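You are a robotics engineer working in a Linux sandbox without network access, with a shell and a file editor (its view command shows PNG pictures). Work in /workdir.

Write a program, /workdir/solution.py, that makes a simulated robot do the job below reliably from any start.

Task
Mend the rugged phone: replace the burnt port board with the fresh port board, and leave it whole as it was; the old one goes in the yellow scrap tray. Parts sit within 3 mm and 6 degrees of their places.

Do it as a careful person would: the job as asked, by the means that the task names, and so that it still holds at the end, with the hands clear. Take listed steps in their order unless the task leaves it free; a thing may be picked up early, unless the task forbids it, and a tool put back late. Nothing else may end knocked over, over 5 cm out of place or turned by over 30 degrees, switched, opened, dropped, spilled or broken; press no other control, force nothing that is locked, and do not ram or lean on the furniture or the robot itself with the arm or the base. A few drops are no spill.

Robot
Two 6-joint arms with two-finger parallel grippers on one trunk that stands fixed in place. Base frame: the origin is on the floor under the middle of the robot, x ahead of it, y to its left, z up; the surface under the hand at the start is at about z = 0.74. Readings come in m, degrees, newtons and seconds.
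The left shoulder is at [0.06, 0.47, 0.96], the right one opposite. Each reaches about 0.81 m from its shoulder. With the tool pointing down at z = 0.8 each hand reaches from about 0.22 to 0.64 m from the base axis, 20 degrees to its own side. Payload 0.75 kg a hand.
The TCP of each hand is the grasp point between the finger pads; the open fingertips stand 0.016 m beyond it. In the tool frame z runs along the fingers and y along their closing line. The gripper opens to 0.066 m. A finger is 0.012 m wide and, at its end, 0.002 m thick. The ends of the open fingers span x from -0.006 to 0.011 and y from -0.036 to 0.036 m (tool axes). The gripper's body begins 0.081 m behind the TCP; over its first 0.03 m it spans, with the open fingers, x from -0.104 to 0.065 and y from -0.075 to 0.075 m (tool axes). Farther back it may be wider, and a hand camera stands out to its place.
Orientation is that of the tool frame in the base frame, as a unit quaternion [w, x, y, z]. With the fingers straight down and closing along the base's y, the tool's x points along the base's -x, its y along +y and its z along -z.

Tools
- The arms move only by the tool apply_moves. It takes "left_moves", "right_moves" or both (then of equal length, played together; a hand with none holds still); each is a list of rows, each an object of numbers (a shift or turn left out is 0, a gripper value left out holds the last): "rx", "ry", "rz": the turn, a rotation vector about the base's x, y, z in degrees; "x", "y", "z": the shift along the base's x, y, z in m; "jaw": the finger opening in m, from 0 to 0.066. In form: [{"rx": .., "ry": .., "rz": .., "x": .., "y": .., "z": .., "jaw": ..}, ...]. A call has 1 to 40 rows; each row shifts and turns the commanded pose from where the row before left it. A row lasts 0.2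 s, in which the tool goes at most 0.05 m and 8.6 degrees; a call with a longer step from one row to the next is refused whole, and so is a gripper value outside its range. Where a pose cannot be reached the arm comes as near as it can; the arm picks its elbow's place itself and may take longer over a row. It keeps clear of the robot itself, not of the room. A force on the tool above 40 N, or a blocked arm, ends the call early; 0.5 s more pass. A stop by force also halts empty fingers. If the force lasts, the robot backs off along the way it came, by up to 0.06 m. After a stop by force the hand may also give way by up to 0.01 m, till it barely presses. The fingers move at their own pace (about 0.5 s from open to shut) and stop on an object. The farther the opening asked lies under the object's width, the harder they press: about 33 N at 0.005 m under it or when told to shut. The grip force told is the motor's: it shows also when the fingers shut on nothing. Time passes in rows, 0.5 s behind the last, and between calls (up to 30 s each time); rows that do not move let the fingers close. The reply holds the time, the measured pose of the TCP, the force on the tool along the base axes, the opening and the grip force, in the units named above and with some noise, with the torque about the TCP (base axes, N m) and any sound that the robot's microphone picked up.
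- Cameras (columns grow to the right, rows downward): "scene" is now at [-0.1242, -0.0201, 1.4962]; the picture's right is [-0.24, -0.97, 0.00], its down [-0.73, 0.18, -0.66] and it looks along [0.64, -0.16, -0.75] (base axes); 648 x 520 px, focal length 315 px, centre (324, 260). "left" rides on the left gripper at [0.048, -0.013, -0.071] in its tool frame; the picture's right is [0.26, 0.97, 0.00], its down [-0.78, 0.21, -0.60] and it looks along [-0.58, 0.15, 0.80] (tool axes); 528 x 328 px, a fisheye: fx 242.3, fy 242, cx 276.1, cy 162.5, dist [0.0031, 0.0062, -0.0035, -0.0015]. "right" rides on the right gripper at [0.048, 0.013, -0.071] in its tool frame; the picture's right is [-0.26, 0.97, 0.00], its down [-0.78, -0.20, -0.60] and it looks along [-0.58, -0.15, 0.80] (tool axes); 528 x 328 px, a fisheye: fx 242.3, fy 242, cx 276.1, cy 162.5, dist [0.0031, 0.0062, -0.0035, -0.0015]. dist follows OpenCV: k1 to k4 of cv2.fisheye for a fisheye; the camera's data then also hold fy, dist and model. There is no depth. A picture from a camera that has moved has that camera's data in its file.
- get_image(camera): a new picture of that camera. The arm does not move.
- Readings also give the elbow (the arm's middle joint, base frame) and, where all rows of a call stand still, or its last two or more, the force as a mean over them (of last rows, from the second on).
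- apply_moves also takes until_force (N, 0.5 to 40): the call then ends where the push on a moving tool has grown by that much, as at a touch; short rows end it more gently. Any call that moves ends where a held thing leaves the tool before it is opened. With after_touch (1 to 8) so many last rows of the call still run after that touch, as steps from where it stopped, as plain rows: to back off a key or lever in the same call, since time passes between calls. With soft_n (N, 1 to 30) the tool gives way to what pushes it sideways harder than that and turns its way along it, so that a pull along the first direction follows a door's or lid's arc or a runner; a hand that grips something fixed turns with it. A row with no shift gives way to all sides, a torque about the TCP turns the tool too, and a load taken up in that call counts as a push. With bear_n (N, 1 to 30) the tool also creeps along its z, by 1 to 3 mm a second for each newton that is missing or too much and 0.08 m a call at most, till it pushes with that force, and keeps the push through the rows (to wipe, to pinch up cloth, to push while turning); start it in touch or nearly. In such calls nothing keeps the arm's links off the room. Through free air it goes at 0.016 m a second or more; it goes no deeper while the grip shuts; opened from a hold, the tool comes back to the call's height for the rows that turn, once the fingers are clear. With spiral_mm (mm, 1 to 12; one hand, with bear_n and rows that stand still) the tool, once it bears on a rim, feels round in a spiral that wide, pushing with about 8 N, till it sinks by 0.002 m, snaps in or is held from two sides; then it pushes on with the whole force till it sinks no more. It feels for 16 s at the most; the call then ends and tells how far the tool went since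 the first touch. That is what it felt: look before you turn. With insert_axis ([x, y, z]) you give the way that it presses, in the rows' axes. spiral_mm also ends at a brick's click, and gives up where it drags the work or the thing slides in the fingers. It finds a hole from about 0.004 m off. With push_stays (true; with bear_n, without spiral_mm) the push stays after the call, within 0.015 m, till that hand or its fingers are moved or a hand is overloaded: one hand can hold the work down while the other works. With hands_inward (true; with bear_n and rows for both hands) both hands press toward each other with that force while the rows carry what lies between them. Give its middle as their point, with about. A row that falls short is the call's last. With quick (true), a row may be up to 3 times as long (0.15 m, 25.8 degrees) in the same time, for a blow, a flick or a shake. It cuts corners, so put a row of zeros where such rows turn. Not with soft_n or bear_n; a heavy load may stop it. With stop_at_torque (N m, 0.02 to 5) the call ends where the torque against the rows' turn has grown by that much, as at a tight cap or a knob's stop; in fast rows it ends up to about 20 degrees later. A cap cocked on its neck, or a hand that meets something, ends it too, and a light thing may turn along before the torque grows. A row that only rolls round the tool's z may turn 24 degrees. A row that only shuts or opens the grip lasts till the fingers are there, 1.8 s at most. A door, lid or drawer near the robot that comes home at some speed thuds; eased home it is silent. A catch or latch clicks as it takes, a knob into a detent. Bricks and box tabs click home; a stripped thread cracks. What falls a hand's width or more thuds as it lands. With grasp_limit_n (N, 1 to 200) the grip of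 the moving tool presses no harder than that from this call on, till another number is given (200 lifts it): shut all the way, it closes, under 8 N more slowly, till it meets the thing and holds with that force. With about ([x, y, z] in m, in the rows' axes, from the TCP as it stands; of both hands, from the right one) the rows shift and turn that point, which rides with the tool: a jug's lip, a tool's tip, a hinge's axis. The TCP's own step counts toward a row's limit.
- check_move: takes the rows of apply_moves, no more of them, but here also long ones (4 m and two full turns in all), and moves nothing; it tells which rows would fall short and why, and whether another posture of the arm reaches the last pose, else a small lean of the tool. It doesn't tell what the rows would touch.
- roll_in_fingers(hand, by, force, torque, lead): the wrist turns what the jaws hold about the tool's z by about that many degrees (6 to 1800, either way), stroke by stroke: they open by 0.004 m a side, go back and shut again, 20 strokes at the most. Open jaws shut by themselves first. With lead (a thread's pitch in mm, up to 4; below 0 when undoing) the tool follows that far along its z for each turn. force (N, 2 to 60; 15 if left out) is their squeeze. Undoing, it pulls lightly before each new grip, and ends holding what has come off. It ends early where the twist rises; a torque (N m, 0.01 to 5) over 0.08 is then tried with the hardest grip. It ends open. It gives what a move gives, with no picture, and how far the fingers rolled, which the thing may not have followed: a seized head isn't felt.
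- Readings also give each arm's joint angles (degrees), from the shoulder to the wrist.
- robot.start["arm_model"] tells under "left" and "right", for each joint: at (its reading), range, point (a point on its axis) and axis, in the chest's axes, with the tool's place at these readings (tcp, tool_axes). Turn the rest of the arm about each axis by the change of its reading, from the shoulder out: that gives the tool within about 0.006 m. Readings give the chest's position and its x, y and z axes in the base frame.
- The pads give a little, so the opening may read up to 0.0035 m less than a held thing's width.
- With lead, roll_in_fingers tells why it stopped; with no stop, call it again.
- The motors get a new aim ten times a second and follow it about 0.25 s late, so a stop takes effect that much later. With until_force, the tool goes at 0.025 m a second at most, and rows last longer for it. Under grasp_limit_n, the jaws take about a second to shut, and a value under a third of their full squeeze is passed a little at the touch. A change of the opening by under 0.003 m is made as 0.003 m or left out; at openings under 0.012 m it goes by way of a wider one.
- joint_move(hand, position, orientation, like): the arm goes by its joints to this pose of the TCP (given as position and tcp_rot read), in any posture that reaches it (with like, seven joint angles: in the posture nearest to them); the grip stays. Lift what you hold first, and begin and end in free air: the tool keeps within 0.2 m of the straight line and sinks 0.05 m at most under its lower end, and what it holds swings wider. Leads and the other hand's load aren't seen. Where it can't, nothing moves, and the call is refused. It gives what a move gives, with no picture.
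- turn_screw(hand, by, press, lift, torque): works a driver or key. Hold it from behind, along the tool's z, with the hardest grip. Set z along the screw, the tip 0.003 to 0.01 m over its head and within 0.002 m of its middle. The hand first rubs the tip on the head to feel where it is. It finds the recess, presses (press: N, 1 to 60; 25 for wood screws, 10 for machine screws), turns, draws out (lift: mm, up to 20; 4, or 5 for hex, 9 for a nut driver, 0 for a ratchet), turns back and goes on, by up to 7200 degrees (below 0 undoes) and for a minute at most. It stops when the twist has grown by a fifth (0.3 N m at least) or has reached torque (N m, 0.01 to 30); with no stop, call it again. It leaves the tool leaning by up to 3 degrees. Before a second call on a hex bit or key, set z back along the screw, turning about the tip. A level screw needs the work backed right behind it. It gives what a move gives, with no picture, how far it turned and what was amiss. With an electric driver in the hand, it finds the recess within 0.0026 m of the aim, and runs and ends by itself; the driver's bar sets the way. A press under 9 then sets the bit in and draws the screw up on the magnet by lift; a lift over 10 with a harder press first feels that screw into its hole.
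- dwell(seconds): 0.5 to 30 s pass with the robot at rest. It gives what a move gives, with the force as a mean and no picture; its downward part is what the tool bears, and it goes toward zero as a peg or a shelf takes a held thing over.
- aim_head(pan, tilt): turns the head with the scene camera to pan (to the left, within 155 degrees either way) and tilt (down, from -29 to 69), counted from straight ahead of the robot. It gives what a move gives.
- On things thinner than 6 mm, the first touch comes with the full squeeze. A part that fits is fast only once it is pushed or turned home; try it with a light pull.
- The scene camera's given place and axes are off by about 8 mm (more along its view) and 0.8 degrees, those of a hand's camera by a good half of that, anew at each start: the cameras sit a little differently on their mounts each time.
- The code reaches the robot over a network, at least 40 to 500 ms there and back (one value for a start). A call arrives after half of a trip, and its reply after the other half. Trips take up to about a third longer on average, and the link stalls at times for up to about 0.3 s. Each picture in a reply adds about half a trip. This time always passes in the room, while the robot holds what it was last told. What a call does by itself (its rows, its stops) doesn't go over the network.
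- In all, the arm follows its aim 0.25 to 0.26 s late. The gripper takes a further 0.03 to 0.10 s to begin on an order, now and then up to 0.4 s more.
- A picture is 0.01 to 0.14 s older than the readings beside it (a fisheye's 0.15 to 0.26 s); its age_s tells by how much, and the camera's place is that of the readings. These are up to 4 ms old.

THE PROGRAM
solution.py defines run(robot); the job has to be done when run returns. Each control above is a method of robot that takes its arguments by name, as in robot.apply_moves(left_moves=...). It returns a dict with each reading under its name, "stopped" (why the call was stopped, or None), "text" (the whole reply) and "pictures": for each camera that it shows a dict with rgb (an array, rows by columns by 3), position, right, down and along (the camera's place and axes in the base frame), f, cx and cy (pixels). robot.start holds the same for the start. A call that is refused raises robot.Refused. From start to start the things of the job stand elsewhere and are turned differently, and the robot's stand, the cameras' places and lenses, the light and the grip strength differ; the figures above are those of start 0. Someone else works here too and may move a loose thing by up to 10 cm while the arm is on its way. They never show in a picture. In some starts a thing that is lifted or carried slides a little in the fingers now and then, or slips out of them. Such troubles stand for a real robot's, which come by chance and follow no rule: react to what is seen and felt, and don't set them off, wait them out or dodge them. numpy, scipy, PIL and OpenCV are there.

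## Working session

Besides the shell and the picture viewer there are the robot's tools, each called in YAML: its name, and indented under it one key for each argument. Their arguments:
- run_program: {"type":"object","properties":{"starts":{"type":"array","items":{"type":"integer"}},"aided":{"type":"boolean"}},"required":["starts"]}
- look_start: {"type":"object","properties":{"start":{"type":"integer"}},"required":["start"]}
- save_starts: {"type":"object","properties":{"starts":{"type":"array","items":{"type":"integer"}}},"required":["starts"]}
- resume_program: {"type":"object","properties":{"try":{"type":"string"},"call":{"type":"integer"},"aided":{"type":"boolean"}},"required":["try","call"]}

Start 0 reads:
time: 0.0
left_position: [0.2876, 0.0339, 1.0367]
left_tcp_rot: [-0.005, 0.002, 1.0, 0.011]
left_force: [0.1, -0.3, 0.4]
left_ft_torque: [0.02, 0.01, -0.02]
left_grip_width: 0.066
left_grip_force: 0.0
left_joint angles: [62.5, 29.5, 0.0, 51.9, 0.0, 99.9, 62.2]
left_elbow: [0.1519, 0.2931, 1.192]
right_position: [0.4295, -0.3073, 0.996]
right_tcp_rot: [-0.01, -0.001, 1.0, -0.004]
right_force: [0.7, -0.5, 0.6]
right_ft_torque: [0.02, 0.01, 0.02]
right_grip_width: 0.066
right_grip_force: 0.0
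right_joint angles: [23.8, 10.3, 0.0, 89.1, 0.1, 81.8, 23.6]
right_elbow: [0.1629, -0.425, 1.2449]
chest position: [-0.0001, 0.0001, 0.96]
chest axes: [[1.0, 0.0, 0.0], [0.0, 1.0, 0.0], [0.0, 0.0, 1.0]]
head pan, tilt: [-13.7, 48.6]
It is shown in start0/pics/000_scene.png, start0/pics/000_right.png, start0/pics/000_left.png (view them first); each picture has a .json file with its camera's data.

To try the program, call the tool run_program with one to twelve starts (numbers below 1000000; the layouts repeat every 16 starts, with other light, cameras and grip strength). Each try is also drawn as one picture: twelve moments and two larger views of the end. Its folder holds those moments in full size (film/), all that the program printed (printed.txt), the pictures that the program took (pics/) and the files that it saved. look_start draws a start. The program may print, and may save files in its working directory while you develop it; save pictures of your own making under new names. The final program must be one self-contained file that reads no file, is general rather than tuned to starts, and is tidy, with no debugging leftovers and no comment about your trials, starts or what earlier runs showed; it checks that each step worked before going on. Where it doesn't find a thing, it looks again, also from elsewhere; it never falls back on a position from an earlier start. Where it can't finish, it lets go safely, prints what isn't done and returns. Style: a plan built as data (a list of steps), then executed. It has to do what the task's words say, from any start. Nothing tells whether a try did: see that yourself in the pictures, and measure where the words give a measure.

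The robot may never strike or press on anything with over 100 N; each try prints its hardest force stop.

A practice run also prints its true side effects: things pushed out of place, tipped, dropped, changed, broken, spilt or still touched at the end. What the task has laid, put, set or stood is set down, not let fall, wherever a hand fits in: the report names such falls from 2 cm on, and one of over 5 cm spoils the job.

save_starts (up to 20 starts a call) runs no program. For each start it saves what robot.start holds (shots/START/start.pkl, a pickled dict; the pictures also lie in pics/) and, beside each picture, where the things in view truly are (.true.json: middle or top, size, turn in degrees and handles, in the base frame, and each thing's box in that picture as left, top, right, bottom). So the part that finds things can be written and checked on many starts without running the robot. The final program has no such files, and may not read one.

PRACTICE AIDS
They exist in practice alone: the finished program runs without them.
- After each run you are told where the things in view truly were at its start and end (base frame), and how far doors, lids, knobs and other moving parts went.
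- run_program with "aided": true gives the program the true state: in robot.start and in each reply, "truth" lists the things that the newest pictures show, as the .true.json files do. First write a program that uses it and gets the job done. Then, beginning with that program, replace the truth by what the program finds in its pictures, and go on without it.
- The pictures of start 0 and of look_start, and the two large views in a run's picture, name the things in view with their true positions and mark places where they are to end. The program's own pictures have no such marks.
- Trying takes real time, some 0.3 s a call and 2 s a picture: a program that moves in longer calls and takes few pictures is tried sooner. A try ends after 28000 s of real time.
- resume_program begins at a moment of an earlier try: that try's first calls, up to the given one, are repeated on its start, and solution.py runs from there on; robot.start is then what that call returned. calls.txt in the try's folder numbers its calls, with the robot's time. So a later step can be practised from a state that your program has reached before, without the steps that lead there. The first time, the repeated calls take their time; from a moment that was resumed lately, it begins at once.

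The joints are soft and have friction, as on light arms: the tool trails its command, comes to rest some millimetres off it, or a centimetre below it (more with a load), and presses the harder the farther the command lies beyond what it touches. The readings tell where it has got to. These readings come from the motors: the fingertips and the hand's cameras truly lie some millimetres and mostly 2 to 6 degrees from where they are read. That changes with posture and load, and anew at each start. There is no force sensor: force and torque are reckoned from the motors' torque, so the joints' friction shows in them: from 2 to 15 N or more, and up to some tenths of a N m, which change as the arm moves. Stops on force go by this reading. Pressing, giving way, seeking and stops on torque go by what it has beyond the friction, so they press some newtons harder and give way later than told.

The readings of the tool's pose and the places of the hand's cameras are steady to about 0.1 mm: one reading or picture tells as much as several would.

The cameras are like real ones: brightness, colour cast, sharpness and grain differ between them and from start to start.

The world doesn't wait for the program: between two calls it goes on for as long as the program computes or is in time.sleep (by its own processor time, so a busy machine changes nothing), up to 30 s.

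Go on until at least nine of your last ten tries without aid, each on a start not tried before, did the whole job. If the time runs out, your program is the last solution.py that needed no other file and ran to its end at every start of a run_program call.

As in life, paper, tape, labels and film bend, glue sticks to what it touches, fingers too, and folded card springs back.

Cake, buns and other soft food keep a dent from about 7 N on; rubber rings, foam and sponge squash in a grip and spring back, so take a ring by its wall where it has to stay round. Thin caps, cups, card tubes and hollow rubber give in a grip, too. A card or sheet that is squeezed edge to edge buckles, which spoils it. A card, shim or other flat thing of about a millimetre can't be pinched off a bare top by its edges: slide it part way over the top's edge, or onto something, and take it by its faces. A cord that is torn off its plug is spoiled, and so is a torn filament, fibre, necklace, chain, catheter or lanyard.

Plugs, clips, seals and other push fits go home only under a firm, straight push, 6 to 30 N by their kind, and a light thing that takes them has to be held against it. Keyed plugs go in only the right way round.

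```bash
cd /workdir; ls -laR . | head -50; cat start0/pics/*.json; nproc; free -g; python3 -c "import numpy, scipy, cv2, PIL; print(numpy.__version__, scipy.__version__, cv2.__version__, PIL.__version__)"; python3 --version
```

```text
.:
total 16
drwxr-xr-x  4 agent agent 4096 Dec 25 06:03 .
drwxr-xr-x 22 root  root  4096 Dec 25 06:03 ..
drwxr-xr-x  2 agent agent 4096 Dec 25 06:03 pics
drwxr-xr-x  3 agent agent 4096 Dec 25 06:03 start0

./pics:
total 8
drwxr-xr-x 2 agent agent 4096 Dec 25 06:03 .
drwxr-xr-x 4 agent agent 4096 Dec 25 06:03 ..

./start0:
total 12
drwxr-xr-x 3 agent agent 4096 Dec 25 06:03 .
drwxr-xr-x 4 agent agent 4096 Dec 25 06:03 ..
drwxr-xr-x 2 agent agent 4096 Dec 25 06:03 pics

./start0/pics:
total 1064
drwxr-xr-x 2 agent agent   4096 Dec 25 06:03 .
drwxr-xr-x 3 agent agent   4096 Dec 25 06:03 ..
-rw-r--r-- 1 agent agent    275 Jan  1  1970 000_left.json
-rw-r--r-- 1 agent agent 270004 Jan  1  1970 000_left.png
-rw-r--r-- 1 agent agent    276 Jan  1  1970 000_right.json
-rw-r--r-- 1 agent agent 281461 Jan  1  1970 000_right.png
-rw-r--r-- 1 agent agent    201 Jan  1  1970 000_scene.json
-rw-r--r-- 1 agent agent 513471 Jan  1  1970 000_scene.png
{"position": [0.2401, 0.0206, 1.1082], "right": [-0.2526, 0.9673, 0.0235], "down": [0.7832, 0.1901, 0.5919], "along": [0.5682, 0.1679, -0.8056], "f": 242.3, "cx": 276.1, "cy": 162.5, "fy": 242.0, "dist": [0.0031, 0.0062, -0.0035, -0.0015], "model": "fisheye", "age_s": 0.223}{"position": [0.3829, -0.2937, 1.0673], "right": [0.2538, 0.9672, -0.0125], "down": [0.788, -0.1992, 0.5826], "along": [0.561, -0.1577, -0.8127], "f": 242.3, "cx": 276.1, "cy": 162.5, "fy": 242.0, "dist": [0.0031, 0.0062, -0.0035, -0.0015], "model": "fisheye", "age_s": 0.192}{"position": [-0.1242, -0.0201, 1.4962], "right": [-0.2364, -0.9717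, 0.0], "down": [-0.7285, 0.1773, -0.6617], "along": [0.6429, -0.1564, -0.7498], "f": 315.1, "cx": 324.0, "cy": 260.0, "age_s": 0.039}2
               total        used        free      shared  buff/cache   available
Mem:               3           0           3           0           0           3
Swap:              0           0           0
2.3.5 1.16.1 4.12.0 12.3.0
Python 3.13.15
```

View /workdir/start0/pics/000_scene.png

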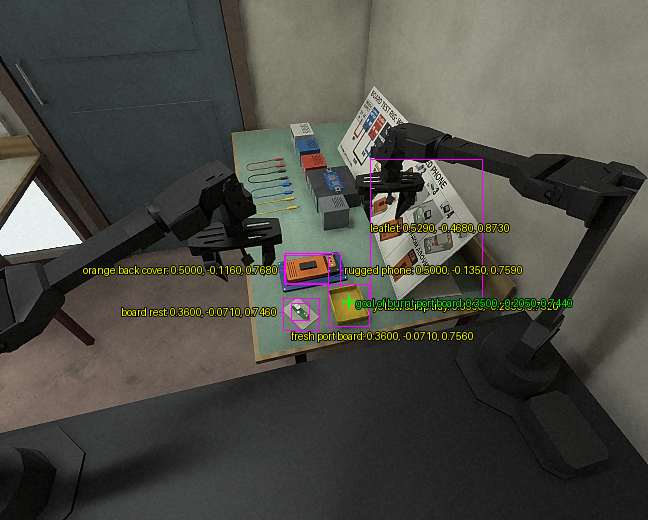

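View /workdir/start0/pics/000_right.png

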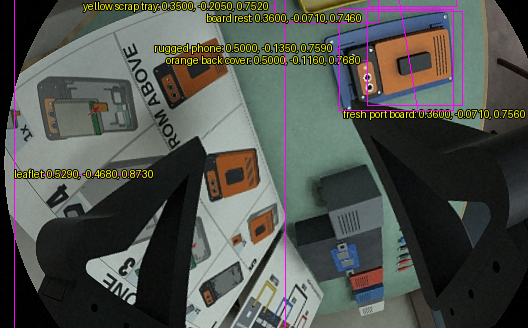

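View /workdir/start0/pics/000_left.png

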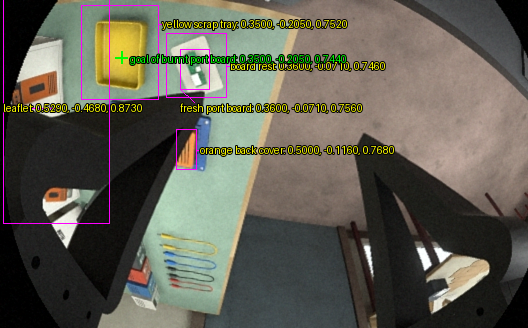

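save_starts:
  starts: [0,1,2,3,4,5,6,7,8,9,10,11,12,13,14,15]

```text
shots/0: start.pkl, pics/000_scene.true.json, pics/000_right.true.json, pics/000_left.true.json
shots/1: start.pkl, pics/000_scene.true.json, pics/000_right.true.json, pics/000_left.true.json
shots/2: start.pkl, pics/000_scene.true.json, pics/000_right.true.json, pics/000_left.true.json
shots/3: start.pkl, pics/000_scene.true.json, pics/000_right.true.json, pics/000_left.true.json
shots/4: start.pkl, pics/000_scene.true.json, pics/000_right.true.json, pics/000_left.true.json
shots/5: start.pkl, pics/000_scene.true.json, pics/000_right.true.json, pics/000_left.true.json
shots/6: start.pkl, pics/000_scene.true.json, pics/000_right.true.json, pics/000_left.true.json
shots/7: start.pkl, pics/000_scene.true.json, pics/000_right.true.json, pics/000_left.true.json
shots/8: start.pkl, pics/000_scene.true.json, pics/000_right.true.json, pics/000_left.true.json
shots/9: start.pkl, pics/000_scene.true.json, pics/000_right.true.json, pics/000_left.true.json
shots/10: start.pkl, pics/000_scene.true.json, pics/000_right.true.json, pics/000_left.true.json
shots/11: start.pkl, pics/000_scene.true.json, pics/000_right.true.json, pics/000_left.true.json
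shots/12: start.pkl, pics/000_scene.true.json, pics/000_right.true.json, pics/000_left.true.json
shots/13: start.pkl, pics/000_scene.true.json, pics/000_right.true.json, pics/000_left.true.json
shots/14: start.pkl, pics/000_scene.true.json, pics/000_right.true.json, pics/000_left.true.json
shots/15: start.pkl, pics/000_scene.true.json, pics/000_right.true.json, pics/000_left.true.json
```

look_start:
  start: 1

```text
time: 0.0
left_position: [0.3513, 0.0355, 1.0134]
left_tcp_rot: [-0.007, 0.002, 1.0, 0.01]
left_force: [0.9, -0.3, 0.2]
left_ft_torque: [0.0, 0.01, 0.0]
left_grip_width: 0.066
left_grip_force: 0.0
left_joint angles: [56.2, 38.4, 0.0, 41.1, 0.1, 101.9, 55.9]
left_elbow: [0.1899, 0.2759, 1.158]
right_position: [0.3518, -0.2726, 1.0824]
right_tcp_rot: [-0.009, -0.002, 1.0, -0.006]
right_force: [0.3, 0.8, -0.6]
right_ft_torque: [0.01, -0.02, 0.04]
right_grip_width: 0.066
right_grip_force: 0.0
right_joint angles: [34.0, -0.4, 0.0, 86.3, 0.0, 95.3, 33.8]
right_elbow: [0.107, -0.438, 1.2601]
chest position: [0.0001, 0.0, 0.96]
chest axes: [[1.0, 0.0, 0.0], [0.0, 1.0, 0.0], [0.0, 0.0, 1.0]]
head pan, tilt: [-24.2, 61.7]
pictures: runs/002_start1/pics/000_scene.png, runs/002_start1/pics/000_right.png, runs/002_start1/pics/000_left.png
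```

```bash
cd /workdir; ls -R shots/0; for c in scene right left; do cat shots/0/pics/000_$c.true.json; echo; done; python3 -c "
import pickle
d=pickle.load(open('shots/0/start.pkl','rb'))
for k,v in d.items():
    if k=='pictures':
        for c,p in v.items(): print(c,{a:(b if a!='rgb' else b.shape) for a,b in p.items()})
    else: print(repr(k),v)
"
```

```text
shots/0:
pics
start.pkl

shots/0/pics:
000_left.json
000_left.png
000_left.true.json
000_right.json
000_right.png
000_right.true.json
000_scene.json
000_scene.png
000_scene.true.json
{"time_s": 0.0, "things": [{"name": "fresh port board", "centre": [0.36, -0.071, 0.756], "size": [0.056, 0.02, 0.008], "yaw": -150.0, "tilt": 0, "foot_top_z": [0.752, 0.76], "box": [291, 303, 309, 320]}, {"name": "orange back cover", "centre": [0.5, -0.116, 0.768], "size": [0.076, 0.122, 0.022], "yaw": 180.0, "tilt": 0, "foot_top_z": [0.757, 0.78], "box": [284, 255, 328, 283]}, {"name": "yellow scrap tray", "top": [0.35, -0.205, 0.744], "size": [0.1, 0.08], "yaw": -180.0}, {"name": "leaflet", "centre": [0.529, -0.468, 0.873], "size": [0.42, 0.193, 0.265], "yaw": 174.0, "tilt": 0, "foot_top_z": [0.74, 1.005], "box": [370, 159, 482, 302]}, {"name": "yellow scrap tray", "centre": [0.35, -0.205, 0.752], "size": [0.11, 0.09, 0.025], "yaw": -180.0, "tilt": 0, "foot_top_z": [0.74, 0.765], "box": [328, 284, 369, 326]}, {"name": "rugged phone", "centre": [0.5, -0.135, 0.759], "size": [0.076, 0.16, 0.019], "yaw": 180.0, "tilt": 0, "foot_top_z": [0.75, 0.769], "box": [285, 253, 340, 284]}, {"name": "board rest", "centre": [0.36, -0.071, 0.746], "size": [0.09, 0.06, 0.012], "yaw": -150.0, "tilt": 0, "foot_top_z": [0.74, 0.752], "box": [283, 298, 319, 330]}]}
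{"time_s": 0.0, "things": [{"name": "fresh port board", "centre": [0.36, -0.071, 0.756], "size": [0.056, 0.02, 0.008], "yaw": -150.0, "tilt": 0, "foot_top_z": [0.752, 0.76], "box": [396, -64, 438, -17]}, {"name": "orange back cover", "centre": [0.5, -0.116, 0.768], "size": [0.076, 0.122, 0.022], "yaw": 180.0, "tilt": 0, "foot_top_z": [0.757, 0.78], "box": [367, 11, 462, 105]}, {"name": "yellow scrap tray", "top": [0.35, -0.205, 0.744], "size": [0.1, 0.08], "yaw": -180.0}, {"name": "leaflet", "centre": [0.529, -0.468, 0.873], "size": [0.42, 0.193, 0.265], "yaw": 174.0, "tilt": 0, "foot_top_z": [0.74, 1.005], "box": [14, -10, 285, 354]}, {"name": "yellow scrap tray", "centre": [0.35, -0.205, 0.752], "size": [0.11, 0.09, 0.025], "yaw": -180.0, "tilt": 0, "foot_top_z": [0.74, 0.765], "box": [275, -84, 378, 22]}, {"name": "rugged phone", "centre": [0.5, -0.135, 0.759], "size": [0.076, 0.16, 0.019], "yaw": 180.0, "tilt": 0, "foot_top_z": [0.75, 0.769], "box": [339, 9, 453, 110]}, {"name": "board rest", "centre": [0.36, -0.071, 0.746], "size": [0.09, 0.06, 0.012], "yaw": -150.0, "tilt": 0, "foot_top_z": [0.74, 0.752], "box": [368, -83, 456, 6]}]}
{"time_s": 0.0, "things": [{"name": "fresh port board", "centre": [0.36, -0.071, 0.756], "size": [0.056, 0.02, 0.008], "yaw": -150.0, "tilt": 0, "foot_top_z": [0.752, 0.76], "box": [180, 49, 209, 89]}, {"name": "orange back cover", "centre": [0.5, -0.116, 0.768], "size": [0.076, 0.122, 0.022], "yaw": 180.0, "tilt": 0, "foot_top_z": [0.757, 0.78], "box": [176, 129, 196, 169]}, {"name": "yellow scrap tray", "top": [0.35, -0.205, 0.744], "size": [0.1, 0.08], "yaw": -180.0}, {"name": "leaflet", "centre": [0.529, -0.468, 0.873], "size": [0.42, 0.193, 0.265], "yaw": 174.0, "tilt": 0, "foot_top_z": [0.74, 1.005], "box": [3, -10, 109, 223]}, {"name":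 "yellow scrap tray", "centre": [0.35, -0.205, 0.752], "size": [0.11, 0.09, 0.025], "yaw": -180.0, "tilt": 0, "foot_top_z": [0.74, 0.765], "box": [81, 5, 158, 99]}, {"name": "rugged phone", "centre": [0.5, -0.135, 0.759], "size": [0.076, 0.16, 0.019], "yaw": 180.0, "tilt": 0, "foot_top_z": [0.75, 0.769]}, {"name": "board rest", "centre": [0.36, -0.071, 0.746], "size": [0.09, 0.06, 0.012], "yaw": -150.0, "tilt": 0, "foot_top_z": [0.74, 0.752], "box": [166, 33, 226, 97]}]}
'stopped' None
'text' time: 0.0
left_position: [0.2876, 0.0339, 1.0367]
left_tcp_rot: [-0.005, 0.002, 1.0, 0.011]
left_force: [0.1, -0.3, 0.4]
left_ft_torque: [0.02, 0.01, -0.02]
left_grip_width: 0.066
left_grip_force: 0.0
left_joint angles: [62.5, 29.5, 0.0, 51.9, 0.0, 99.9, 62.2]
left_elbow: [0.1519, 0.2931, 1.192]
right_position: [0.4295, -0.3073, 0.996]
right_tcp_rot: [-0.01, -0.001, 1.0, -0.004]
right_force: [0.7, -0.5, 0.6]
right_ft_torque: [0.02, 0.01, 0.02]
right_grip_width: 0.066
right_grip_force: 0.0
right_joint angles: [23.8, 10.3, 0.0, 89.1, 0.1, 81.8, 23.6]
right_elbow: [0.1629, -0.425, 1.2449]
chest position: [-0.0001, 0.0001, 0.96]
chest axes: [[1.0, 0.0, 0.0], [0.0, 1.0, 0.0], [0.0, 0.0, 1.0]]
head pan, tilt: [-13.7, 48.6]
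'time' 0.0
'left_position' [0.2876, 0.0339, 1.0367]
'left_tcp_rot' [-0.005, 0.002, 1.0, 0.011]
'left_force' [0.1, -0.3, 0.4]
'left_ft_torque' [0.02, 0.01, -0.02]
'left_grip_width' 0.066
'left_grip_force' 0.0
'left_joint angles' [62.5, 29.5, 0.0, 51.9, 0.0, 99.9, 62.2]
'left_elbow' [0.1519, 0.2931, 1.192]
'right_position' [0.4295, -0.3073, 0.996]
'right_tcp_rot' [-0.01, -0.001, 1.0, -0.004]
'right_force' [0.7, -0.5, 0.6]
'right_ft_torque' [0.02, 0.01, 0.02]
'right_grip_width' 0.066
'right_grip_force' 0.0
'right_joint angles' [23.8, 10.3, 0.0, 89.1, 0.1, 81.8, 23.6]
'right_elbow' [0.1629, -0.425, 1.2449]
'chest position' [-0.0001, 0.0001, 0.96]
'chest axes' [[1.0, 0.0, 0.0], [0.0, 1.0, 0.0], [0.0, 0.0, 1.0]]
'head pan, tilt' [-13.7, 48.6]
scene {'position': array([-0.1242, -0.0201,  1.4962]), 'right': array([-0.2364, -0.9717,  0.    ]), 'down': array([-0.7285,  0.1773, -0.6617]), 'along': array([ 0.6429, -0.1564, -0.7498]), 'f': 315.1, 'cx': 324.0, 'cy': 260.0, 'age_s': 0.039, 'rgb': (520, 648, 3)}
right {'position': array([ 0.3829, -0.2937,  1.0673]), 'right': array([ 0.2538,  0.9672, -0.0125]), 'down': array([ 0.788 , -0.1992,  0.5826]), 'along': array([ 0.561 , -0.1577, -0.8127]), 'f': 242.3, 'cx': 276.1, 'cy': 162.5, 'fy': 242.0, 'dist': array([ 0.0031,  0.0062, -0.0035, -0.0015]), 'model': 'fisheye', 'age_s': 0.192, 'rgb': (328, 528, 3)}
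left {'position': array([0.2401, 0.0206, 1.1082]), 'right': array([-0.2526,  0.9673,  0.0235]), 'down': array([0.7832, 0.1901, 0.5919]), 'along': array([ 0.5682,  0.1679, -0.8056]), 'f': 242.3, 'cx': 276.1, 'cy': 162.5, 'fy': 242.0, 'dist': array([ 0.0031,  0.0062, -0.0035, -0.0015]), 'model': 'fisheye', 'age_s': 0.223, 'rgb': (328, 528, 3)}
'arm_model' {'left': {'at': [62.47, 29.55, 0.0, 51.87, 0.03, 99.94, 62.21], 'range': [[-175.0, 175.0], [-104.0, 70.0], [0.0, 0.0], [2.0, 178.0], [-175.0, 175.0], [-105.0, 126.0], [-175.0, 175.0]], 'point': [[0.06, 0.47, -0.048], [0.06, 0.47, 0.0], [0.06, 0.47, 0.0], [0.1523, 0.2929, 0.2316], [0.2438, 0.1175, 0.2615], [0.2895, 0.0298, 0.2764], [0.2883, 0.032, 0.1717]], 'axis': [[0.0, 0.0, -1.0], [0.8867, 0.4623, 0.0], [0.0, 0.0, 0.0], [0.8867, 0.4623, 0.0], [-0.4571, 0.8768, -0.1492], [0.8868, 0.4622, -0.0005], [0.0114, -0.0208, 0.9997]], 'slides': [False, False, False, False, False, False, False], 'tcp': [0.2873, 0.034, 0.0767], 'tool_axes': [[-0.9999, 0.0036, 0.0107], [0.0038, 0.9998, 0.0207], [-0.0106, 0.0208, -0.9997]]}, 'right': {'at': [23.77, 10.27, 0.0, 89.11, 0.06, 81.85, 23.6], 'range': [[-175.0, 175.0], [-104.0, 70.0], [0.0, 0.0], [2.0, 178.0], [-175.0, 175.0], [-105.0, 126.0], [-175.0, 175.0]], 'point': [[0.06, -0.47, -0.0481], [0.06, -0.47, 0.0], [0.06, -0.47, 0.0], [0.1626, -0.4248, 0.2846], [0.3432, -0.3453, 0.252], [0.4335, -0.3055, 0.2357], [0.4314, -0.3064, 0.131]], 'axis': [[0.0, 0.0, 1.0], [-0.403, 0.9152, 0.0], [0.0, 0.0, 0.0], [-0.403, 0.9152, 0.0], [0.903, 0.3976, -0.1629], [-0.4029, 0.9153, 0.001], [-0.0199, -0.0077, -0.9998]], 'slides': [False, False, False, False, False, False, False], 'tcp': [0.4296, -0.3071, 0.036], 'tool_axes': [[-0.9998, -0.0018, 0.0191], [-0.002, 1.0, -0.0077], [-0.0191, -0.0077, -0.9998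]]}}
```

View /workdir/runs/002_start1/pics/000_scene.png

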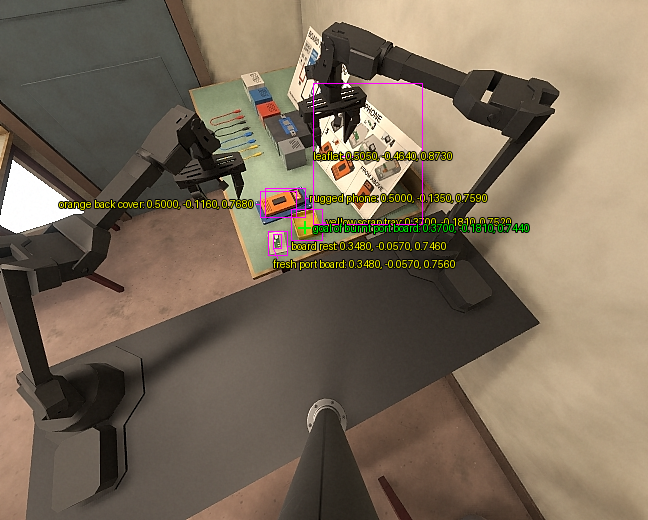

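```bash
cd /workdir; python3 -c "
import json,pickle
for s in range(16):
    T={}
    for c in ['scene','left','right']:
        for t in json.load(open(f'shots/{s}/pics/000_{c}.true.json'))['things']:
            if 'centre' in t: T[t['name']]=t
    d=pickle.load(open(f'shots/{s}/start.pkl','rb'))
    print(s,d['left_position'],d['right_position'],d['head pan, tilt'],d['pictures']['scene']['position'])
    for n,t in T.items(): print('    ',n,t['centre'],t['size'],t['yaw'])
"
python3 -c "
import pickle,numpy as np
from PIL import Image
ims=[pickle.load(open(f'/workdir/shots/{s}/start.pkl','rb'))['pictures']['scene']['rgb'] for s in range(16)]
for k in range(2):
  Image.fromarray(np.vstack([np.hstack(ims[k*8+r*3:min(k*8+r*3+3,k*8+8)]+([ims[0]*0] if r==2 else [])) for r in range(3)])).save(f'/tmp/sheet{k}.png')
"
```

```text
0 [0.2876, 0.0339, 1.0367] [0.4295, -0.3073, 0.996] [-13.7, 48.6] [-0.1242 -0.0201  1.4962]
     fresh port board [0.36, -0.071, 0.756] [0.056, 0.02, 0.008] -150.0
     orange back cover [0.5, -0.116, 0.768] [0.076, 0.122, 0.022] 180.0
     leaflet [0.529, -0.468, 0.873] [0.42, 0.193, 0.265] 174.0
     yellow scrap tray [0.35, -0.205, 0.752] [0.11, 0.09, 0.025] -180.0
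     rugged phone [0.5, -0.135, 0.759] [0.076, 0.16, 0.019] 180.0
     board rest [0.36, -0.071, 0.746] [0.09, 0.06, 0.012] -150.0
1 [0.3513, 0.0355, 1.0134] [0.3518, -0.2726, 1.0824] [-24.2, 61.7] [-0.1436 -0.0285  1.4784]
     fresh port board [0.348, -0.057, 0.756] [0.056, 0.02, 0.008] 169.0
     orange back cover [0.5, -0.116, 0.768] [0.076, 0.122, 0.022] 180.0
     board rest [0.348, -0.057, 0.746] [0.09, 0.06, 0.012] 169.0
     yellow scrap tray [0.37, -0.181, 0.752] [0.11, 0.09, 0.025] 174.0
     rugged phone [0.5, -0.135, 0.759] [0.076, 0.16, 0.019] 180.0
     leaflet [0.505, -0.464, 0.873] [0.42, 0.193, 0.265] -175.0
2 [0.3454, 0.0761, 1.036] [0.4171, -0.3668, 1.0101] [-0.9, 57.8] [-1.3240e-01 -1.1000e-03  1.4833e+00]
     fresh port board [0.354, -0.047, 0.756] [0.056, 0.02, 0.008] -153.0
     orange back cover [0.5, -0.116, 0.768] [0.076, 0.122, 0.022] 180.0
     leaflet [0.527, -0.493, 0.873] [0.42, 0.193, 0.265] -174.0
     board rest [0.354, -0.047, 0.746] [0.09, 0.06, 0.012] -153.0
     yellow scrap tray [0.357, -0.163, 0.752] [0.11, 0.09, 0.025] -176.0
     rugged phone [0.5, -0.135, 0.759] [0.076, 0.16, 0.019] 180.0
3 [0.3513, 0.0251, 0.9561] [0.3454, -0.2891, 1.002] [-32.0, 44.7] [-0.1315 -0.0472  1.5021]
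     fresh port board [0.418, -0.067, 0.756] [0.056, 0.02, 0.008] 163.0
     orange back cover [0.55, -0.166, 0.768] [0.076, 0.122, 0.022] 180.0
     board rest [0.418, -0.067, 0.746] [0.09, 0.06, 0.012] 163.0
     yellow scrap tray [0.4, -0.255, 0.752] [0.11, 0.09, 0.025] -180.0
     rugged phone [0.55, -0.185, 0.759] [0.076, 0.16, 0.019] 180.0
     leaflet [0.571, -0.526, 0.873] [0.42, 0.193, 0.265] -172.0
4 [0.3453, 0.0696, 0.9821] [0.4615, -0.3517, 1.0023] [-2.1, 60.5] [-0.1359 -0.0026  1.4799]
     fresh port board [0.337, -0.024, 0.756] [0.056, 0.02, 0.008] 173.0
     orange back cover [0.5, -0.116, 0.768] [0.076, 0.122, 0.022] 180.0
     leaflet [0.515, -0.484, 0.873] [0.42, 0.193, 0.265] 176.0
     board rest [0.337, -0.024, 0.746] [0.09, 0.06, 0.012] 173.0
     yellow scrap tray [0.35, -0.205, 0.752] [0.11, 0.09, 0.025] -180.0
     rugged phone [0.5, -0.135, 0.759] [0.076, 0.16, 0.019] 180.0
5 [0.2833, 0.0605, 1.0599] [0.4032, -0.3032, 1.04] [-30.4, 53.4] [-0.1381 -0.0405  1.4892]
     fresh port board [0.331, -0.048, 0.756] [0.056, 0.02, 0.008] -148.0
     orange back cover [0.5, -0.116, 0.768] [0.076, 0.122, 0.022] 180.0
     leaflet [0.522, -0.489, 0.873] [0.42, 0.193, 0.265] -179.0
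     yellow scrap tray [0.35, -0.205, 0.752] [0.11, 0.09, 0.025] -180.0
     rugged phone [0.5, -0.135, 0.759] [0.076, 0.16, 0.019] 180.0
     board rest [0.331, -0.048, 0.746] [0.09, 0.06, 0.012] -148.0
6 [0.3495, 0.0447, 0.957] [0.3204, -0.2687, 1.0543] [-26.9, 47.6] [-0.1301 -0.0391  1.4977]
     fresh port board [0.357, -0.029, 0.756] [0.056, 0.02, 0.008] -152.0
     orange back cover [0.5, -0.116, 0.768] [0.076, 0.122, 0.022] -180.0
     board rest [0.357, -0.029, 0.746] [0.09, 0.06, 0.012] -152.0
     yellow scrap tray [0.35, -0.205, 0.752] [0.11, 0.09, 0.025] -180.0
     rugged phone [0.5, -0.135, 0.759] [0.076, 0.16, 0.019] -180.0
     leaflet [0.492, -0.446, 0.873] [0.42, 0.193, 0.265] -180.0
7 [0.3449, 0.0764, 1.0046] [0.4152, -0.3495, 1.0539] [-16.6, 58.6] [-0.1363 -0.0211  1.4823]
     fresh port board [0.329, -0.042, 0.756] [0.056, 0.02, 0.008] -175.0
     orange back cover [0.5, -0.116, 0.768] [0.076, 0.122, 0.022] 180.0
     board rest [0.329, -0.042, 0.746] [0.09, 0.06, 0.012] -175.0
     leaflet [0.536, -0.478, 0.873] [0.42, 0.193, 0.265] 173.0
     yellow scrap tray [0.35, -0.205, 0.752] [0.11, 0.09, 0.025] -180.0
     rugged phone [0.5, -0.135, 0.759] [0.076, 0.16, 0.019] 180.0
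8 [0.3467, 0.068, 1.019] [0.376, -0.2955, 1.0136] [-27.0, 63.4] [-0.1469 -0.0305  1.4763]
     fresh port board [0.374, -0.074, 0.756] [0.056, 0.02, 0.008] -177.0
     orange back cover [0.5, -0.116, 0.768] [0.076, 0.122, 0.022] 180.0
     leaflet [0.497, -0.483, 0.873] [0.42, 0.193, 0.265] 176.0
     yellow scrap tray [0.35, -0.205, 0.752] [0.11, 0.09, 0.025] -180.0
     board rest [0.374, -0.074, 0.746] [0.09, 0.06, 0.012] -177.0
     rugged phone [0.5, -0.135, 0.759] [0.076, 0.16, 0.019] 180.0
9 [0.3509, 0.0296, 0.9863] [0.3704, -0.3172, 1.0749] [-13.4, 41.5] [-0.1177 -0.0213  1.5072]
     fresh port board [0.345, -0.08, 0.756] [0.056, 0.02, 0.008] 170.0
     orange back cover [0.5, -0.116, 0.768] [0.076, 0.122, 0.022] 180.0
     board rest [0.345, -0.08, 0.746] [0.09, 0.06, 0.012] 170.0
     rugged phone [0.5, -0.135, 0.759] [0.076, 0.16, 0.019] 180.0
     leaflet [0.543, -0.436, 0.873] [0.42, 0.193, 0.265] 162.0
     yellow scrap tray [0.35, -0.205, 0.752] [0.11, 0.09, 0.025] -180.0
10 [0.3487, 0.0546, 1.0018] [0.4456, -0.3877, 1.0322] [-26.2, 55.0] [-0.1369 -0.0344  1.4869]
     fresh port board [0.32, -0.049, 0.756] [0.056, 0.02, 0.008] 169.0
     orange back cover [0.5, -0.116, 0.768] [0.076, 0.122, 0.022] 180.0
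     leaflet [0.511, -0.468, 0.873] [0.42, 0.193, 0.265] 178.0
     board rest [0.32, -0.049, 0.746] [0.09, 0.06, 0.012] 169.0
     yellow scrap tray [0.374, -0.181, 0.752] [0.11, 0.09, 0.025] 112.0
     rugged phone [0.5, -0.135, 0.759] [0.076, 0.16, 0.019] 180.0
11 [0.3475, 0.0592, 1.0096] [0.3637, -0.3167, 1.0461] [-29.3, 61.7] [-0.1463 -0.0341  1.4783]
     fresh port board [0.323, -0.102, 0.756] [0.056, 0.02, 0.008] 168.0
     orange back cover [0.5, -0.116, 0.768] [0.076, 0.122, 0.022] 180.0
     leaflet [0.501, -0.423, 0.873] [0.42, 0.193, 0.265] 165.0
     board rest [0.323, -0.102, 0.746] [0.09, 0.06, 0.012] 168.0
     yellow scrap tray [0.35, -0.205, 0.752] [0.11, 0.09, 0.025] -180.0
     rugged phone [0.5, -0.135, 0.759] [0.076, 0.16, 0.019] 180.0
12 [0.3479, 0.0597, 0.9931] [0.3455, -0.3104, 1.0119] [-0.9, 50.9] [-1.2420e-01 -1.4000e-03  1.4928e+00]
     fresh port board [0.344, -0.02, 0.756] [0.056, 0.02, 0.008] 169.0
     orange back cover [0.5, -0.116, 0.768] [0.076, 0.122, 0.022] 180.0
     board rest [0.344, -0.02, 0.746] [0.09, 0.06, 0.012] 169.0
     yellow scrap tray [0.35, -0.205, 0.752] [0.11, 0.09, 0.025] -180.0
     leaflet [0.544, -0.433, 0.873] [0.42, 0.193, 0.265] -174.0
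     rugged phone [0.5, -0.135, 0.759] [0.076, 0.16, 0.019] 180.0
13 [0.349, 0.0483, 0.9886] [0.3873, -0.3767, 1.0481] [-20.9, 52.5] [-0.1314 -0.0289  1.4904]
     fresh port board [0.333, -0.074, 0.756] [0.056, 0.02, 0.008] 155.0
     orange back cover [0.5, -0.166, 0.768] [0.076, 0.122, 0.022] 180.0
     board rest [0.333, -0.074, 0.746] [0.09, 0.06, 0.012] 155.0
     leaflet [0.501, -0.518, 0.873] [0.42, 0.193, 0.265] 178.0
     yellow scrap tray [0.35, -0.255, 0.752] [0.11, 0.09, 0.025] -180.0
     rugged phone [0.5, -0.185, 0.759] [0.076, 0.16, 0.019] 180.0
14 [0.345, 0.0765, 1.0255] [0.4178, -0.3165, 1.0326] [-25.8, 47.2] [-0.129  -0.0377  1.4983]
     fresh port board [0.328, -0.08, 0.756] [0.056, 0.02, 0.008] -174.0
     orange back cover [0.5, -0.116, 0.768] [0.076, 0.122, 0.022] 180.0
     leaflet [0.517, -0.459, 0.873] [0.42, 0.193, 0.265] -179.0
     yellow scrap tray [0.35, -0.205, 0.752] [0.11, 0.09, 0.025] -180.0
     board rest [0.328, -0.08, 0.746] [0.09, 0.06, 0.012] -174.0
     rugged phone [0.5, -0.135, 0.759] [0.076, 0.16, 0.019] 180.0
15 [0.3505, 0.0394, 1.004] [0.4045, -0.3418, 0.9861] [-25.9, 54.6] [-0.1363 -0.0343  1.4876]
     fresh port board [0.343, -0.038, 0.756] [0.056, 0.02, 0.008] -165.0
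     orange back cover [0.5, -0.116, 0.768] [0.076, 0.122, 0.022] 180.0
     leaflet [0.52, -0.443, 0.873] [0.42, 0.193, 0.265] 168.0
     board rest [0.343, -0.038, 0.746] [0.09, 0.06, 0.012] -165.0
     yellow scrap tray [0.35, -0.205, 0.752] [0.11, 0.09, 0.025] -180.0
     rugged phone [0.5, -0.135, 0.759] [0.076, 0.16, 0.019] 180.0
```

View /tmp/sheet0.png

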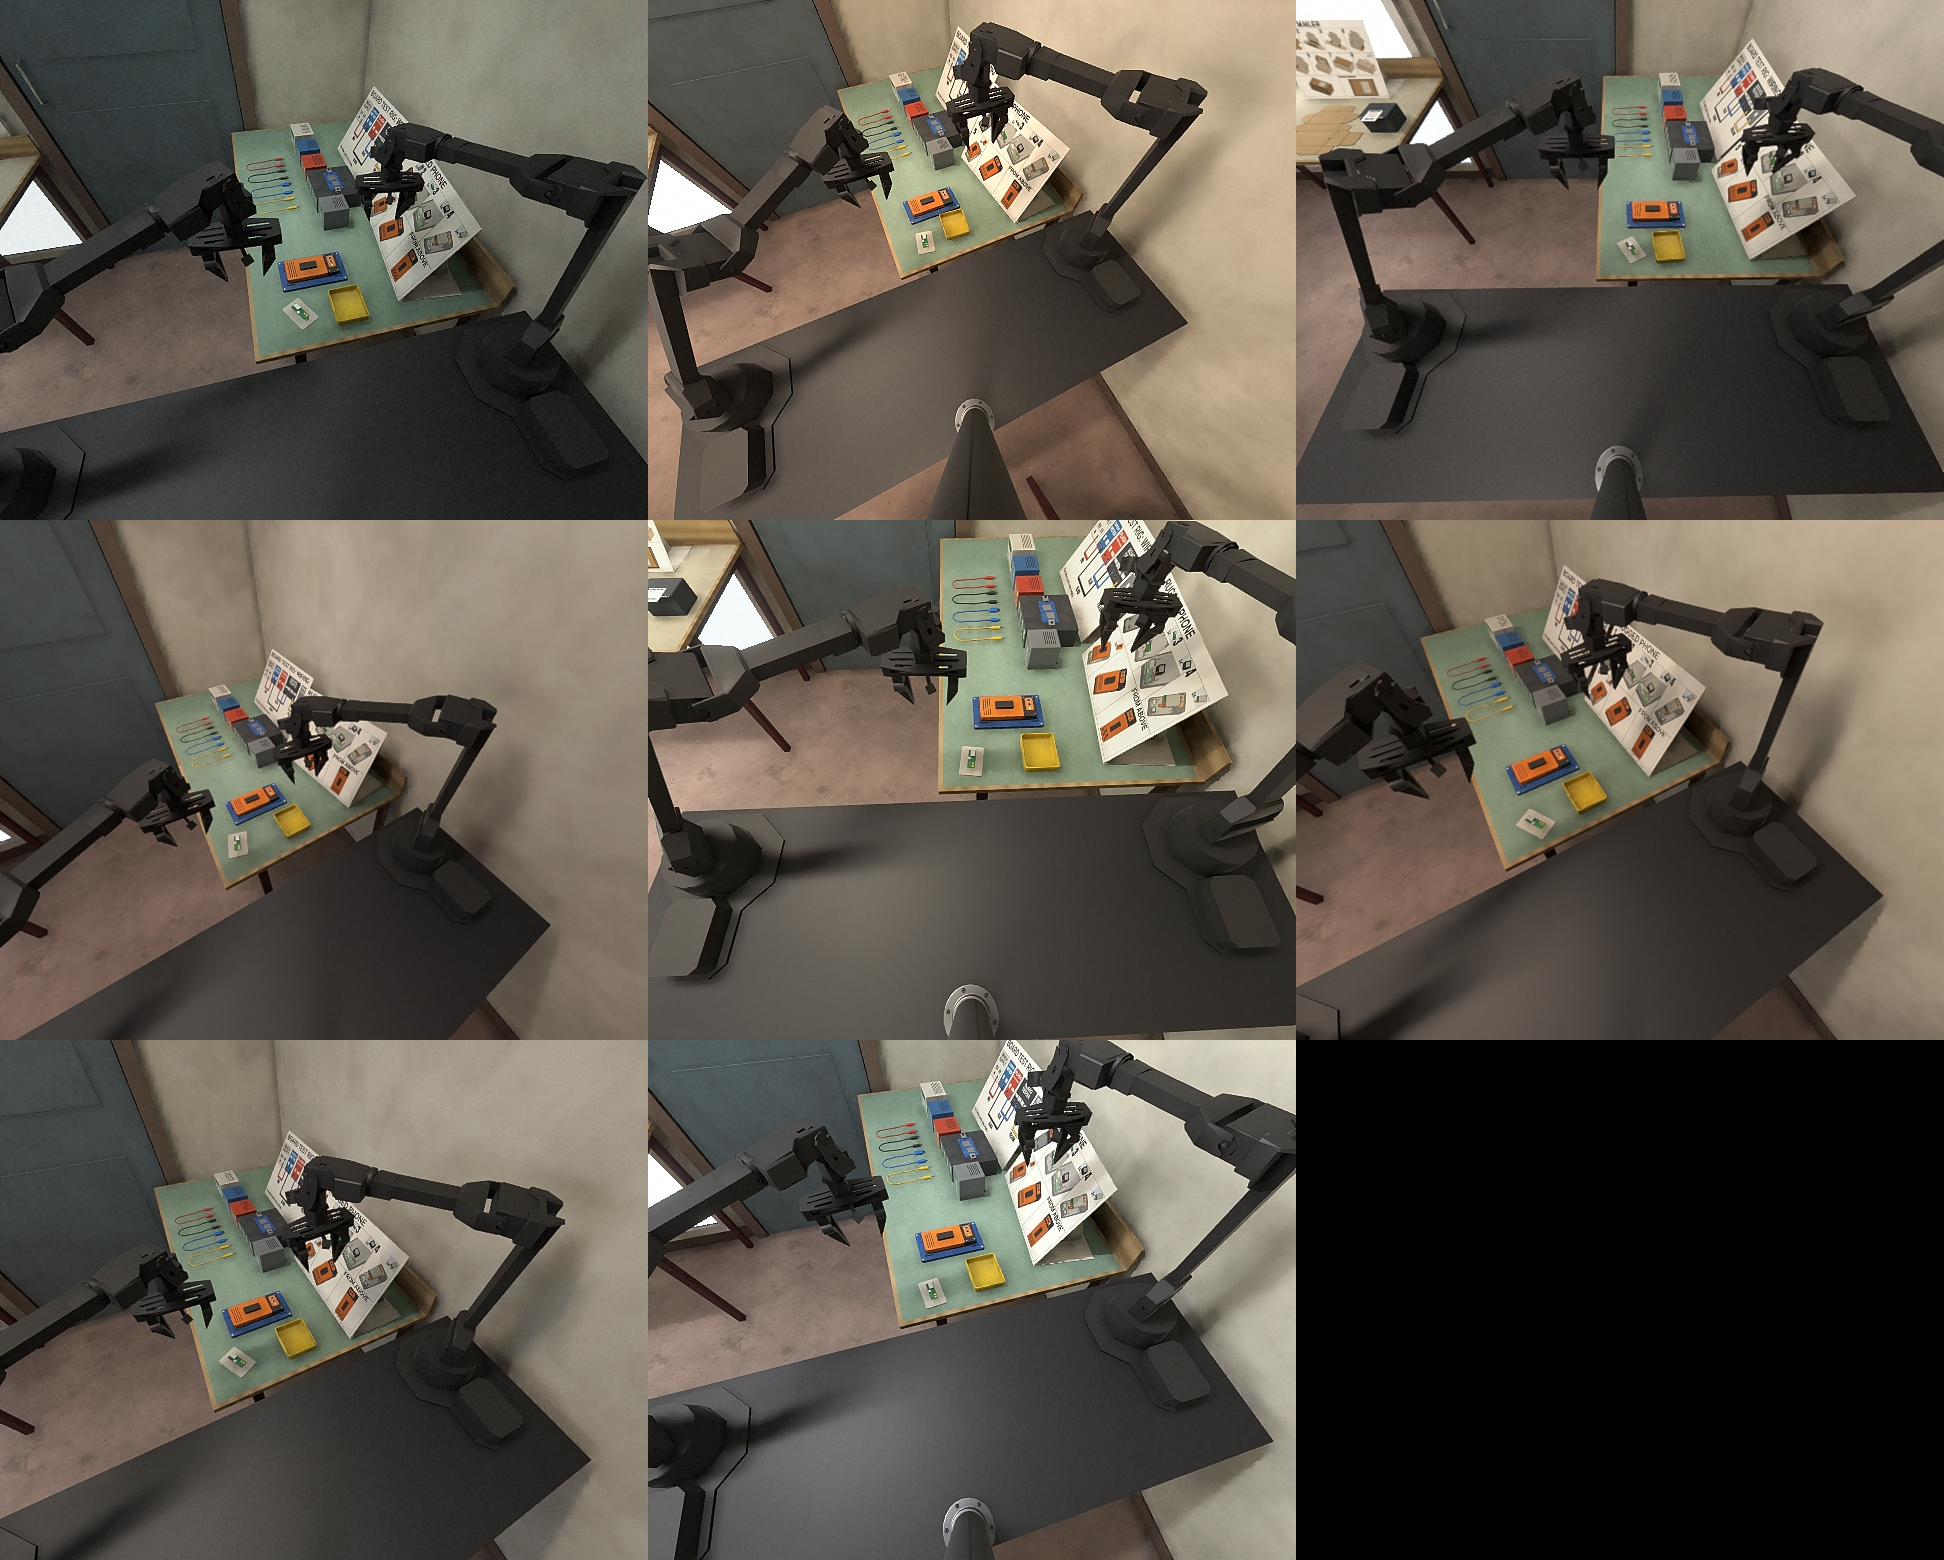

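```bash
mkdir -p /workdir/dev; cd /workdir; cat > dev/xlib.py <<'EOF'
import numpy as np, cv2, pickle, os
from scipy.spatial.transform import Rotation as Rot
np.set_printoptions(precision=4, suppress=True, linewidth=160)
def q2R(q): return Rot.from_quat([q[1],q[2],q[3],q[0]]).as_matrix()
def Rz(a): return Rot.from_euler('z',a,degrees=True).as_matrix()
def Ry(a): return Rot.from_euler('y',a,degrees=True).as_matrix()
def Rx(a): return Rot.from_euler('x',a,degrees=True).as_matrix()
DOWN=np.diag([-1.,1,-1])
def tool(yaw=0,pitch=0,roll=0):
    # pitch>0: fingers lean forward (along tool -x)
    return Rz(yaw)@Ry(-pitch)@Rx(roll)@DOWN
class X:
    def __init__(s,robot):
        s.r=robot; s.last=robot.start; s.log=[]; s.n=0
        s.cmd={h:[np.array(s.last[h+'_position']),q2R(s.last[h+'_tcp_rot'])] for h in ('left','right')}
    def pose(s,h): return np.array(s.last[h+'_position']),q2R(s.last[h+'_tcp_rot'])
    def note(s,r,tag,h='right'):
        s.last=r; s.n+=1
        p,R=s.pose(h)
        e=Rot.from_matrix(R@s.cmd[h][1].T).as_rotvec(degrees=True)
        print(f"[{s.n}] {tag} t={r['time']} p={p} p-cmd={(p-s.cmd[h][0])*1000} rot-cmd={e.round(2)} F={r[h+'_force']} T={r[h+'_ft_torque']} w={r[h+'_grip_width']} g={r[h+'_grip_force']} stop={r['stopped']} pics={list(r.get('pictures',{}))}")
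        extra=[l for l in r['text'].split('\n') if not l.startswith(('left_','right_','time','chest','head'))]
        if extra: print('    ',extra)
        s.log.append((tag,r,{k:[a.copy() for a in v] for k,v in s.cmd.items()}))
    def rows(s,h,p,R,step=0.03,ang=6,jaw=None,hold=0):
        p0,R0=s.cmd[h]
        d=np.array(p)-p0; rv=Rot.from_matrix(R@R0.T).as_rotvec(degrees=True)
        n=int(max(1,np.ceil(np.linalg.norm(d)/step),np.ceil(np.linalg.norm(rv)/ang)))
        row=dict(zip(['x','y','z','rx','ry','rz'],map(float,np.r_[d,rv]/n)))
        if jaw is not None: row['jaw']=jaw
        return [dict(row) for _ in range(n)]+[{'x':0.0} for _ in range(hold)]
    def go(s,h,p,R=None,step=0.03,ang=6,jaw=None,hold=0,tag='go',**kw):
        if R is None: R=s.cmd[h][1]
        rows=s.rows(h,p,R,step,ang,jaw,hold)
        s.cmd[h]=[np.array(p,float),R]
        while rows:
            r=s.r.apply_moves(**{h+'_moves':rows[:40]},**kw); rows=rows[40:]
            s.note(r,tag,h)
            if r['stopped']: break
        return r
    def pic(s,cam,tag='pic'):
        r=s.r.get_image(camera=cam)
        s.log.append((tag,r,{k:[a.copy() for a in v] for k,v in s.cmd.items()}))
        return r
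    def save(s,name='log.pkl'):
        pickle.dump(s.log,open(name,'wb'))
CAM={'right':(np.array([0.048,0.013,-0.071]),np.array([-0.58,-0.15,0.80])),'left':(np.array([0.048,-0.013,-0.071]),np.array([-0.58,0.15,0.80]))}
def aim(h,target,dist,R):
    c,a=CAM[h]
    return np.array(target)-R@(c+a*dist)
EOF
cat > dev/e1.py <<'EOF'
def run(robot):
    x=X(robot)
    print(os.getcwd(), [m for m in dir(robot) if not m.startswith('_')])
    x.go('right',[0.45,-0.25,0.98],tool(-40,0))
    R=tool(-75,22)
    c=np.array([0.529,-0.455,0.873])
    n=np.array([0.1,0.86,0.5]); 
    up=np.array([-0.05,-0.5,0.86]); rt=np.array([-0.995,0.1,0])
    x.go('right',aim('right',c,0.27,R),R,hold=2)
    r=x.pic('right'); print({k:v for k,v in r.items() if k!='pictures'})
    for u,v in [(-0.13,0.08),(0,0.08),(0.13,0.08),(0.13,-0.0),(0,-0.0),(-0.13,-0.0),(-0.13,-0.08),(0,-0.08),(0.13,-0.08)]:
        x.go('right',aim('right',c+rt*u+up*v,0.155,R),R,hold=2)
        x.pic('right')
    x.go('right',[0.45,-0.22,0.92],tool(0,0))
    x.go('right',aim('right',[0.5,-0.135,0.77],0.17,tool(0,-25)),tool(0,-25),hold=2)
    x.pic('right')
    x.go('right',aim('right',[0.5,-0.135,0.77],0.15,tool(90,0)),tool(90,0),hold=2)
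    x.pic('right')
    x.go('right',aim('right',[0.36,-0.071,0.76],0.14,tool(30,0)),tool(30,0),hold=2)
    x.pic('right')
    x.pic('scene')
    x.save()
EOF
cat dev/xlib.py dev/e1.py > solution.py
```

```text
(no output)
```

run_program:
  starts: [0]
  aided: true

```text
start 0: the program ran to its end; ended at 35 s after 29 calls; force stops 0; side effects: none; picture: runs/003_start0/film.png
truly, at the start (base frame, m): fresh port board middle [0.36, -0.071, 0.756], turned -150.0 degrees; orange back cover middle [0.5, -0.116, 0.768], turned 180.0 degrees; yellow scrap tray top [0.35, -0.205, 0.744], turned -180.0 degrees; leaflet middle [0.529, -0.468, 0.873], turned 174.0 degrees; yellow scrap tray middle [0.35, -0.205, 0.752], turned -180.0 degrees; rugged phone middle [0.5, -0.135, 0.759], turned 180.0 degrees; board rest middle [0.36, -0.071, 0.746], turned -150.0 degrees
truly, at the end (base frame, m): fresh port board middle [0.36, -0.071, 0.756], turned -150.0 degrees; orange back cover middle [0.5, -0.116, 0.768], turned 180.0 degrees; yellow scrap tray top [0.35, -0.205, 0.744], turned -180.0 degrees; board rest middle [0.36, -0.071, 0.746], turned -150.0 degrees; yellow scrap tray middle [0.35, -0.205, 0.752], turned -180.0 degrees; rugged phone middle [0.5, -0.135, 0.759], turned 180.0 degrees; leaflet middle [0.529, -0.468, 0.873], turned 174.0 degrees
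w=0.066 g=0.0 stop=None pics=[]
     ["right joints allow a turn about the tool's z of: [60.0, -290.0]"]
[7] go t=14.4 p=[ 0.5111 -0.3898  0.9047] p-cmd=[-12.6072   5.8442  -1.7447] rot-cmd=[-1.5   0.22  0.32] F=[-5.2, -1.7, -0.6] T=[0.0, -0.1, 0.01] w=0.066 g=0.0 stop=None pics=[]
     ["right joints allow a turn about the tool's z of: [70.0, -270.0]"]
[8] go t=16.4 p=[ 0.6453 -0.3988  0.907 ] p-cmd=[-7.7572  9.8442  0.5553] rot-cmd=[-1.33 -0.34  0.34] F=[-0.1, 0.1, 2.0] T=[-0.06, -0.08, -0.03] w=0.066 g=0.0 stop=None pics=[]
     ["right joints allow a turn about the tool's z of: [80.0, -260.0]"]
[9] go t=18.1 p=[ 0.6471 -0.3659  0.8315] p-cmd=[-9.9572  2.7442 -6.1447] rot-cmd=[-1.56  0.69  0.23] F=[-9.2, -4.1, 1.1] T=[-0.07, 0.07, 0.02] w=0.066 g=0.0 stop=None pics=[]
     ["right joints allow a turn about the tool's z of: [80.0, -260.0]"]
[10] go t=20.1 p=[ 0.515  -0.3536  0.826 ] p-cmd=[-12.7072   2.0442 -11.6447] rot-cmd=[-2.11  1.82 -0.01] F=[1.2, 0.0, -3.3] T=[0.01, 0.11, -0.02] w=0.066 g=0.1 stop=None pics=[]
     ["right joints allow a turn about the tool's z of: [60.0, -280.0]"]
[11] go t=22.2 p=[ 0.3897 -0.3388  0.8366] p-cmd=[-8.6572  3.8442 -1.0447] rot-cmd=[-2.01  0.44  0.09] F=[4.5, 2.1, -2.8] T=[-0.05, 0.05, -0.01] w=0.066 g=0.0 stop=None pics=[]
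     ["right joints allow a turn about the tool's z of: [50.0, -300.0]"]
[12] go t=25.5 p=[ 0.4386 -0.2145  0.9181] p-cmd=[-11.4   5.5  -1.9] rot-cmd=[-0.11 -0.34  0.  ] F=[-4.9, -3.5, 0.3] T=[-0.02, -0.05, -0.02] w=0.066 g=0.0 stop=None pics=[]
     ["right joints allow a turn about the tool's z of: [140.0, -210.0]"]
[13] go t=27.1 p=[ 0.4726 -0.129   0.8508] p-cmd=[-9.011  -6.5     0.5055] rot-cmd=[-0.71 -1.35 -0.55] F=[-4.6, -4.2, 0.4] T=[-0.09, -0.04, 0.01] w=0.066 g=0.0 stop=None pics=[]
     ['right hand out of reach, approached as far as the arm can: row 5 (row 5: joint 2 at its end (1 is at the shoulder); short by 0.008 m and 2.0 degrees)', "right joints allow a turn about the tool's z of: [130.0, -210.0]"]
[14] go t=31.4 p=[ 0.4758 -0.1742  0.8106] p-cmd=[-14.7  -0.2  -8.4] rot-cmd=[1.3  2.27 0.24] F=[6.5, 4.7, -1.7] T=[-0.08, -0.01, -0.03] w=0.066 g=0.1 stop=None pics=[]
     ["right joints allow a turn about the tool's z of: [230.0, -110.0]"]
[15] go t=34.6 p=[ 0.3174 -0.0853  0.7976] p-cmd=[-9.848  -4.6282 -3.4   ] rot-cmd=[ 0.38 -0.97  0.27] F=[4.7, 5.2, -3.6] T=[0.03, 0.0, 0.03] w=0.066 g=0.1 stop=None pics=[]
     ["right joints allow a turn about the tool's z of: [140.0, -200.0]"]
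```

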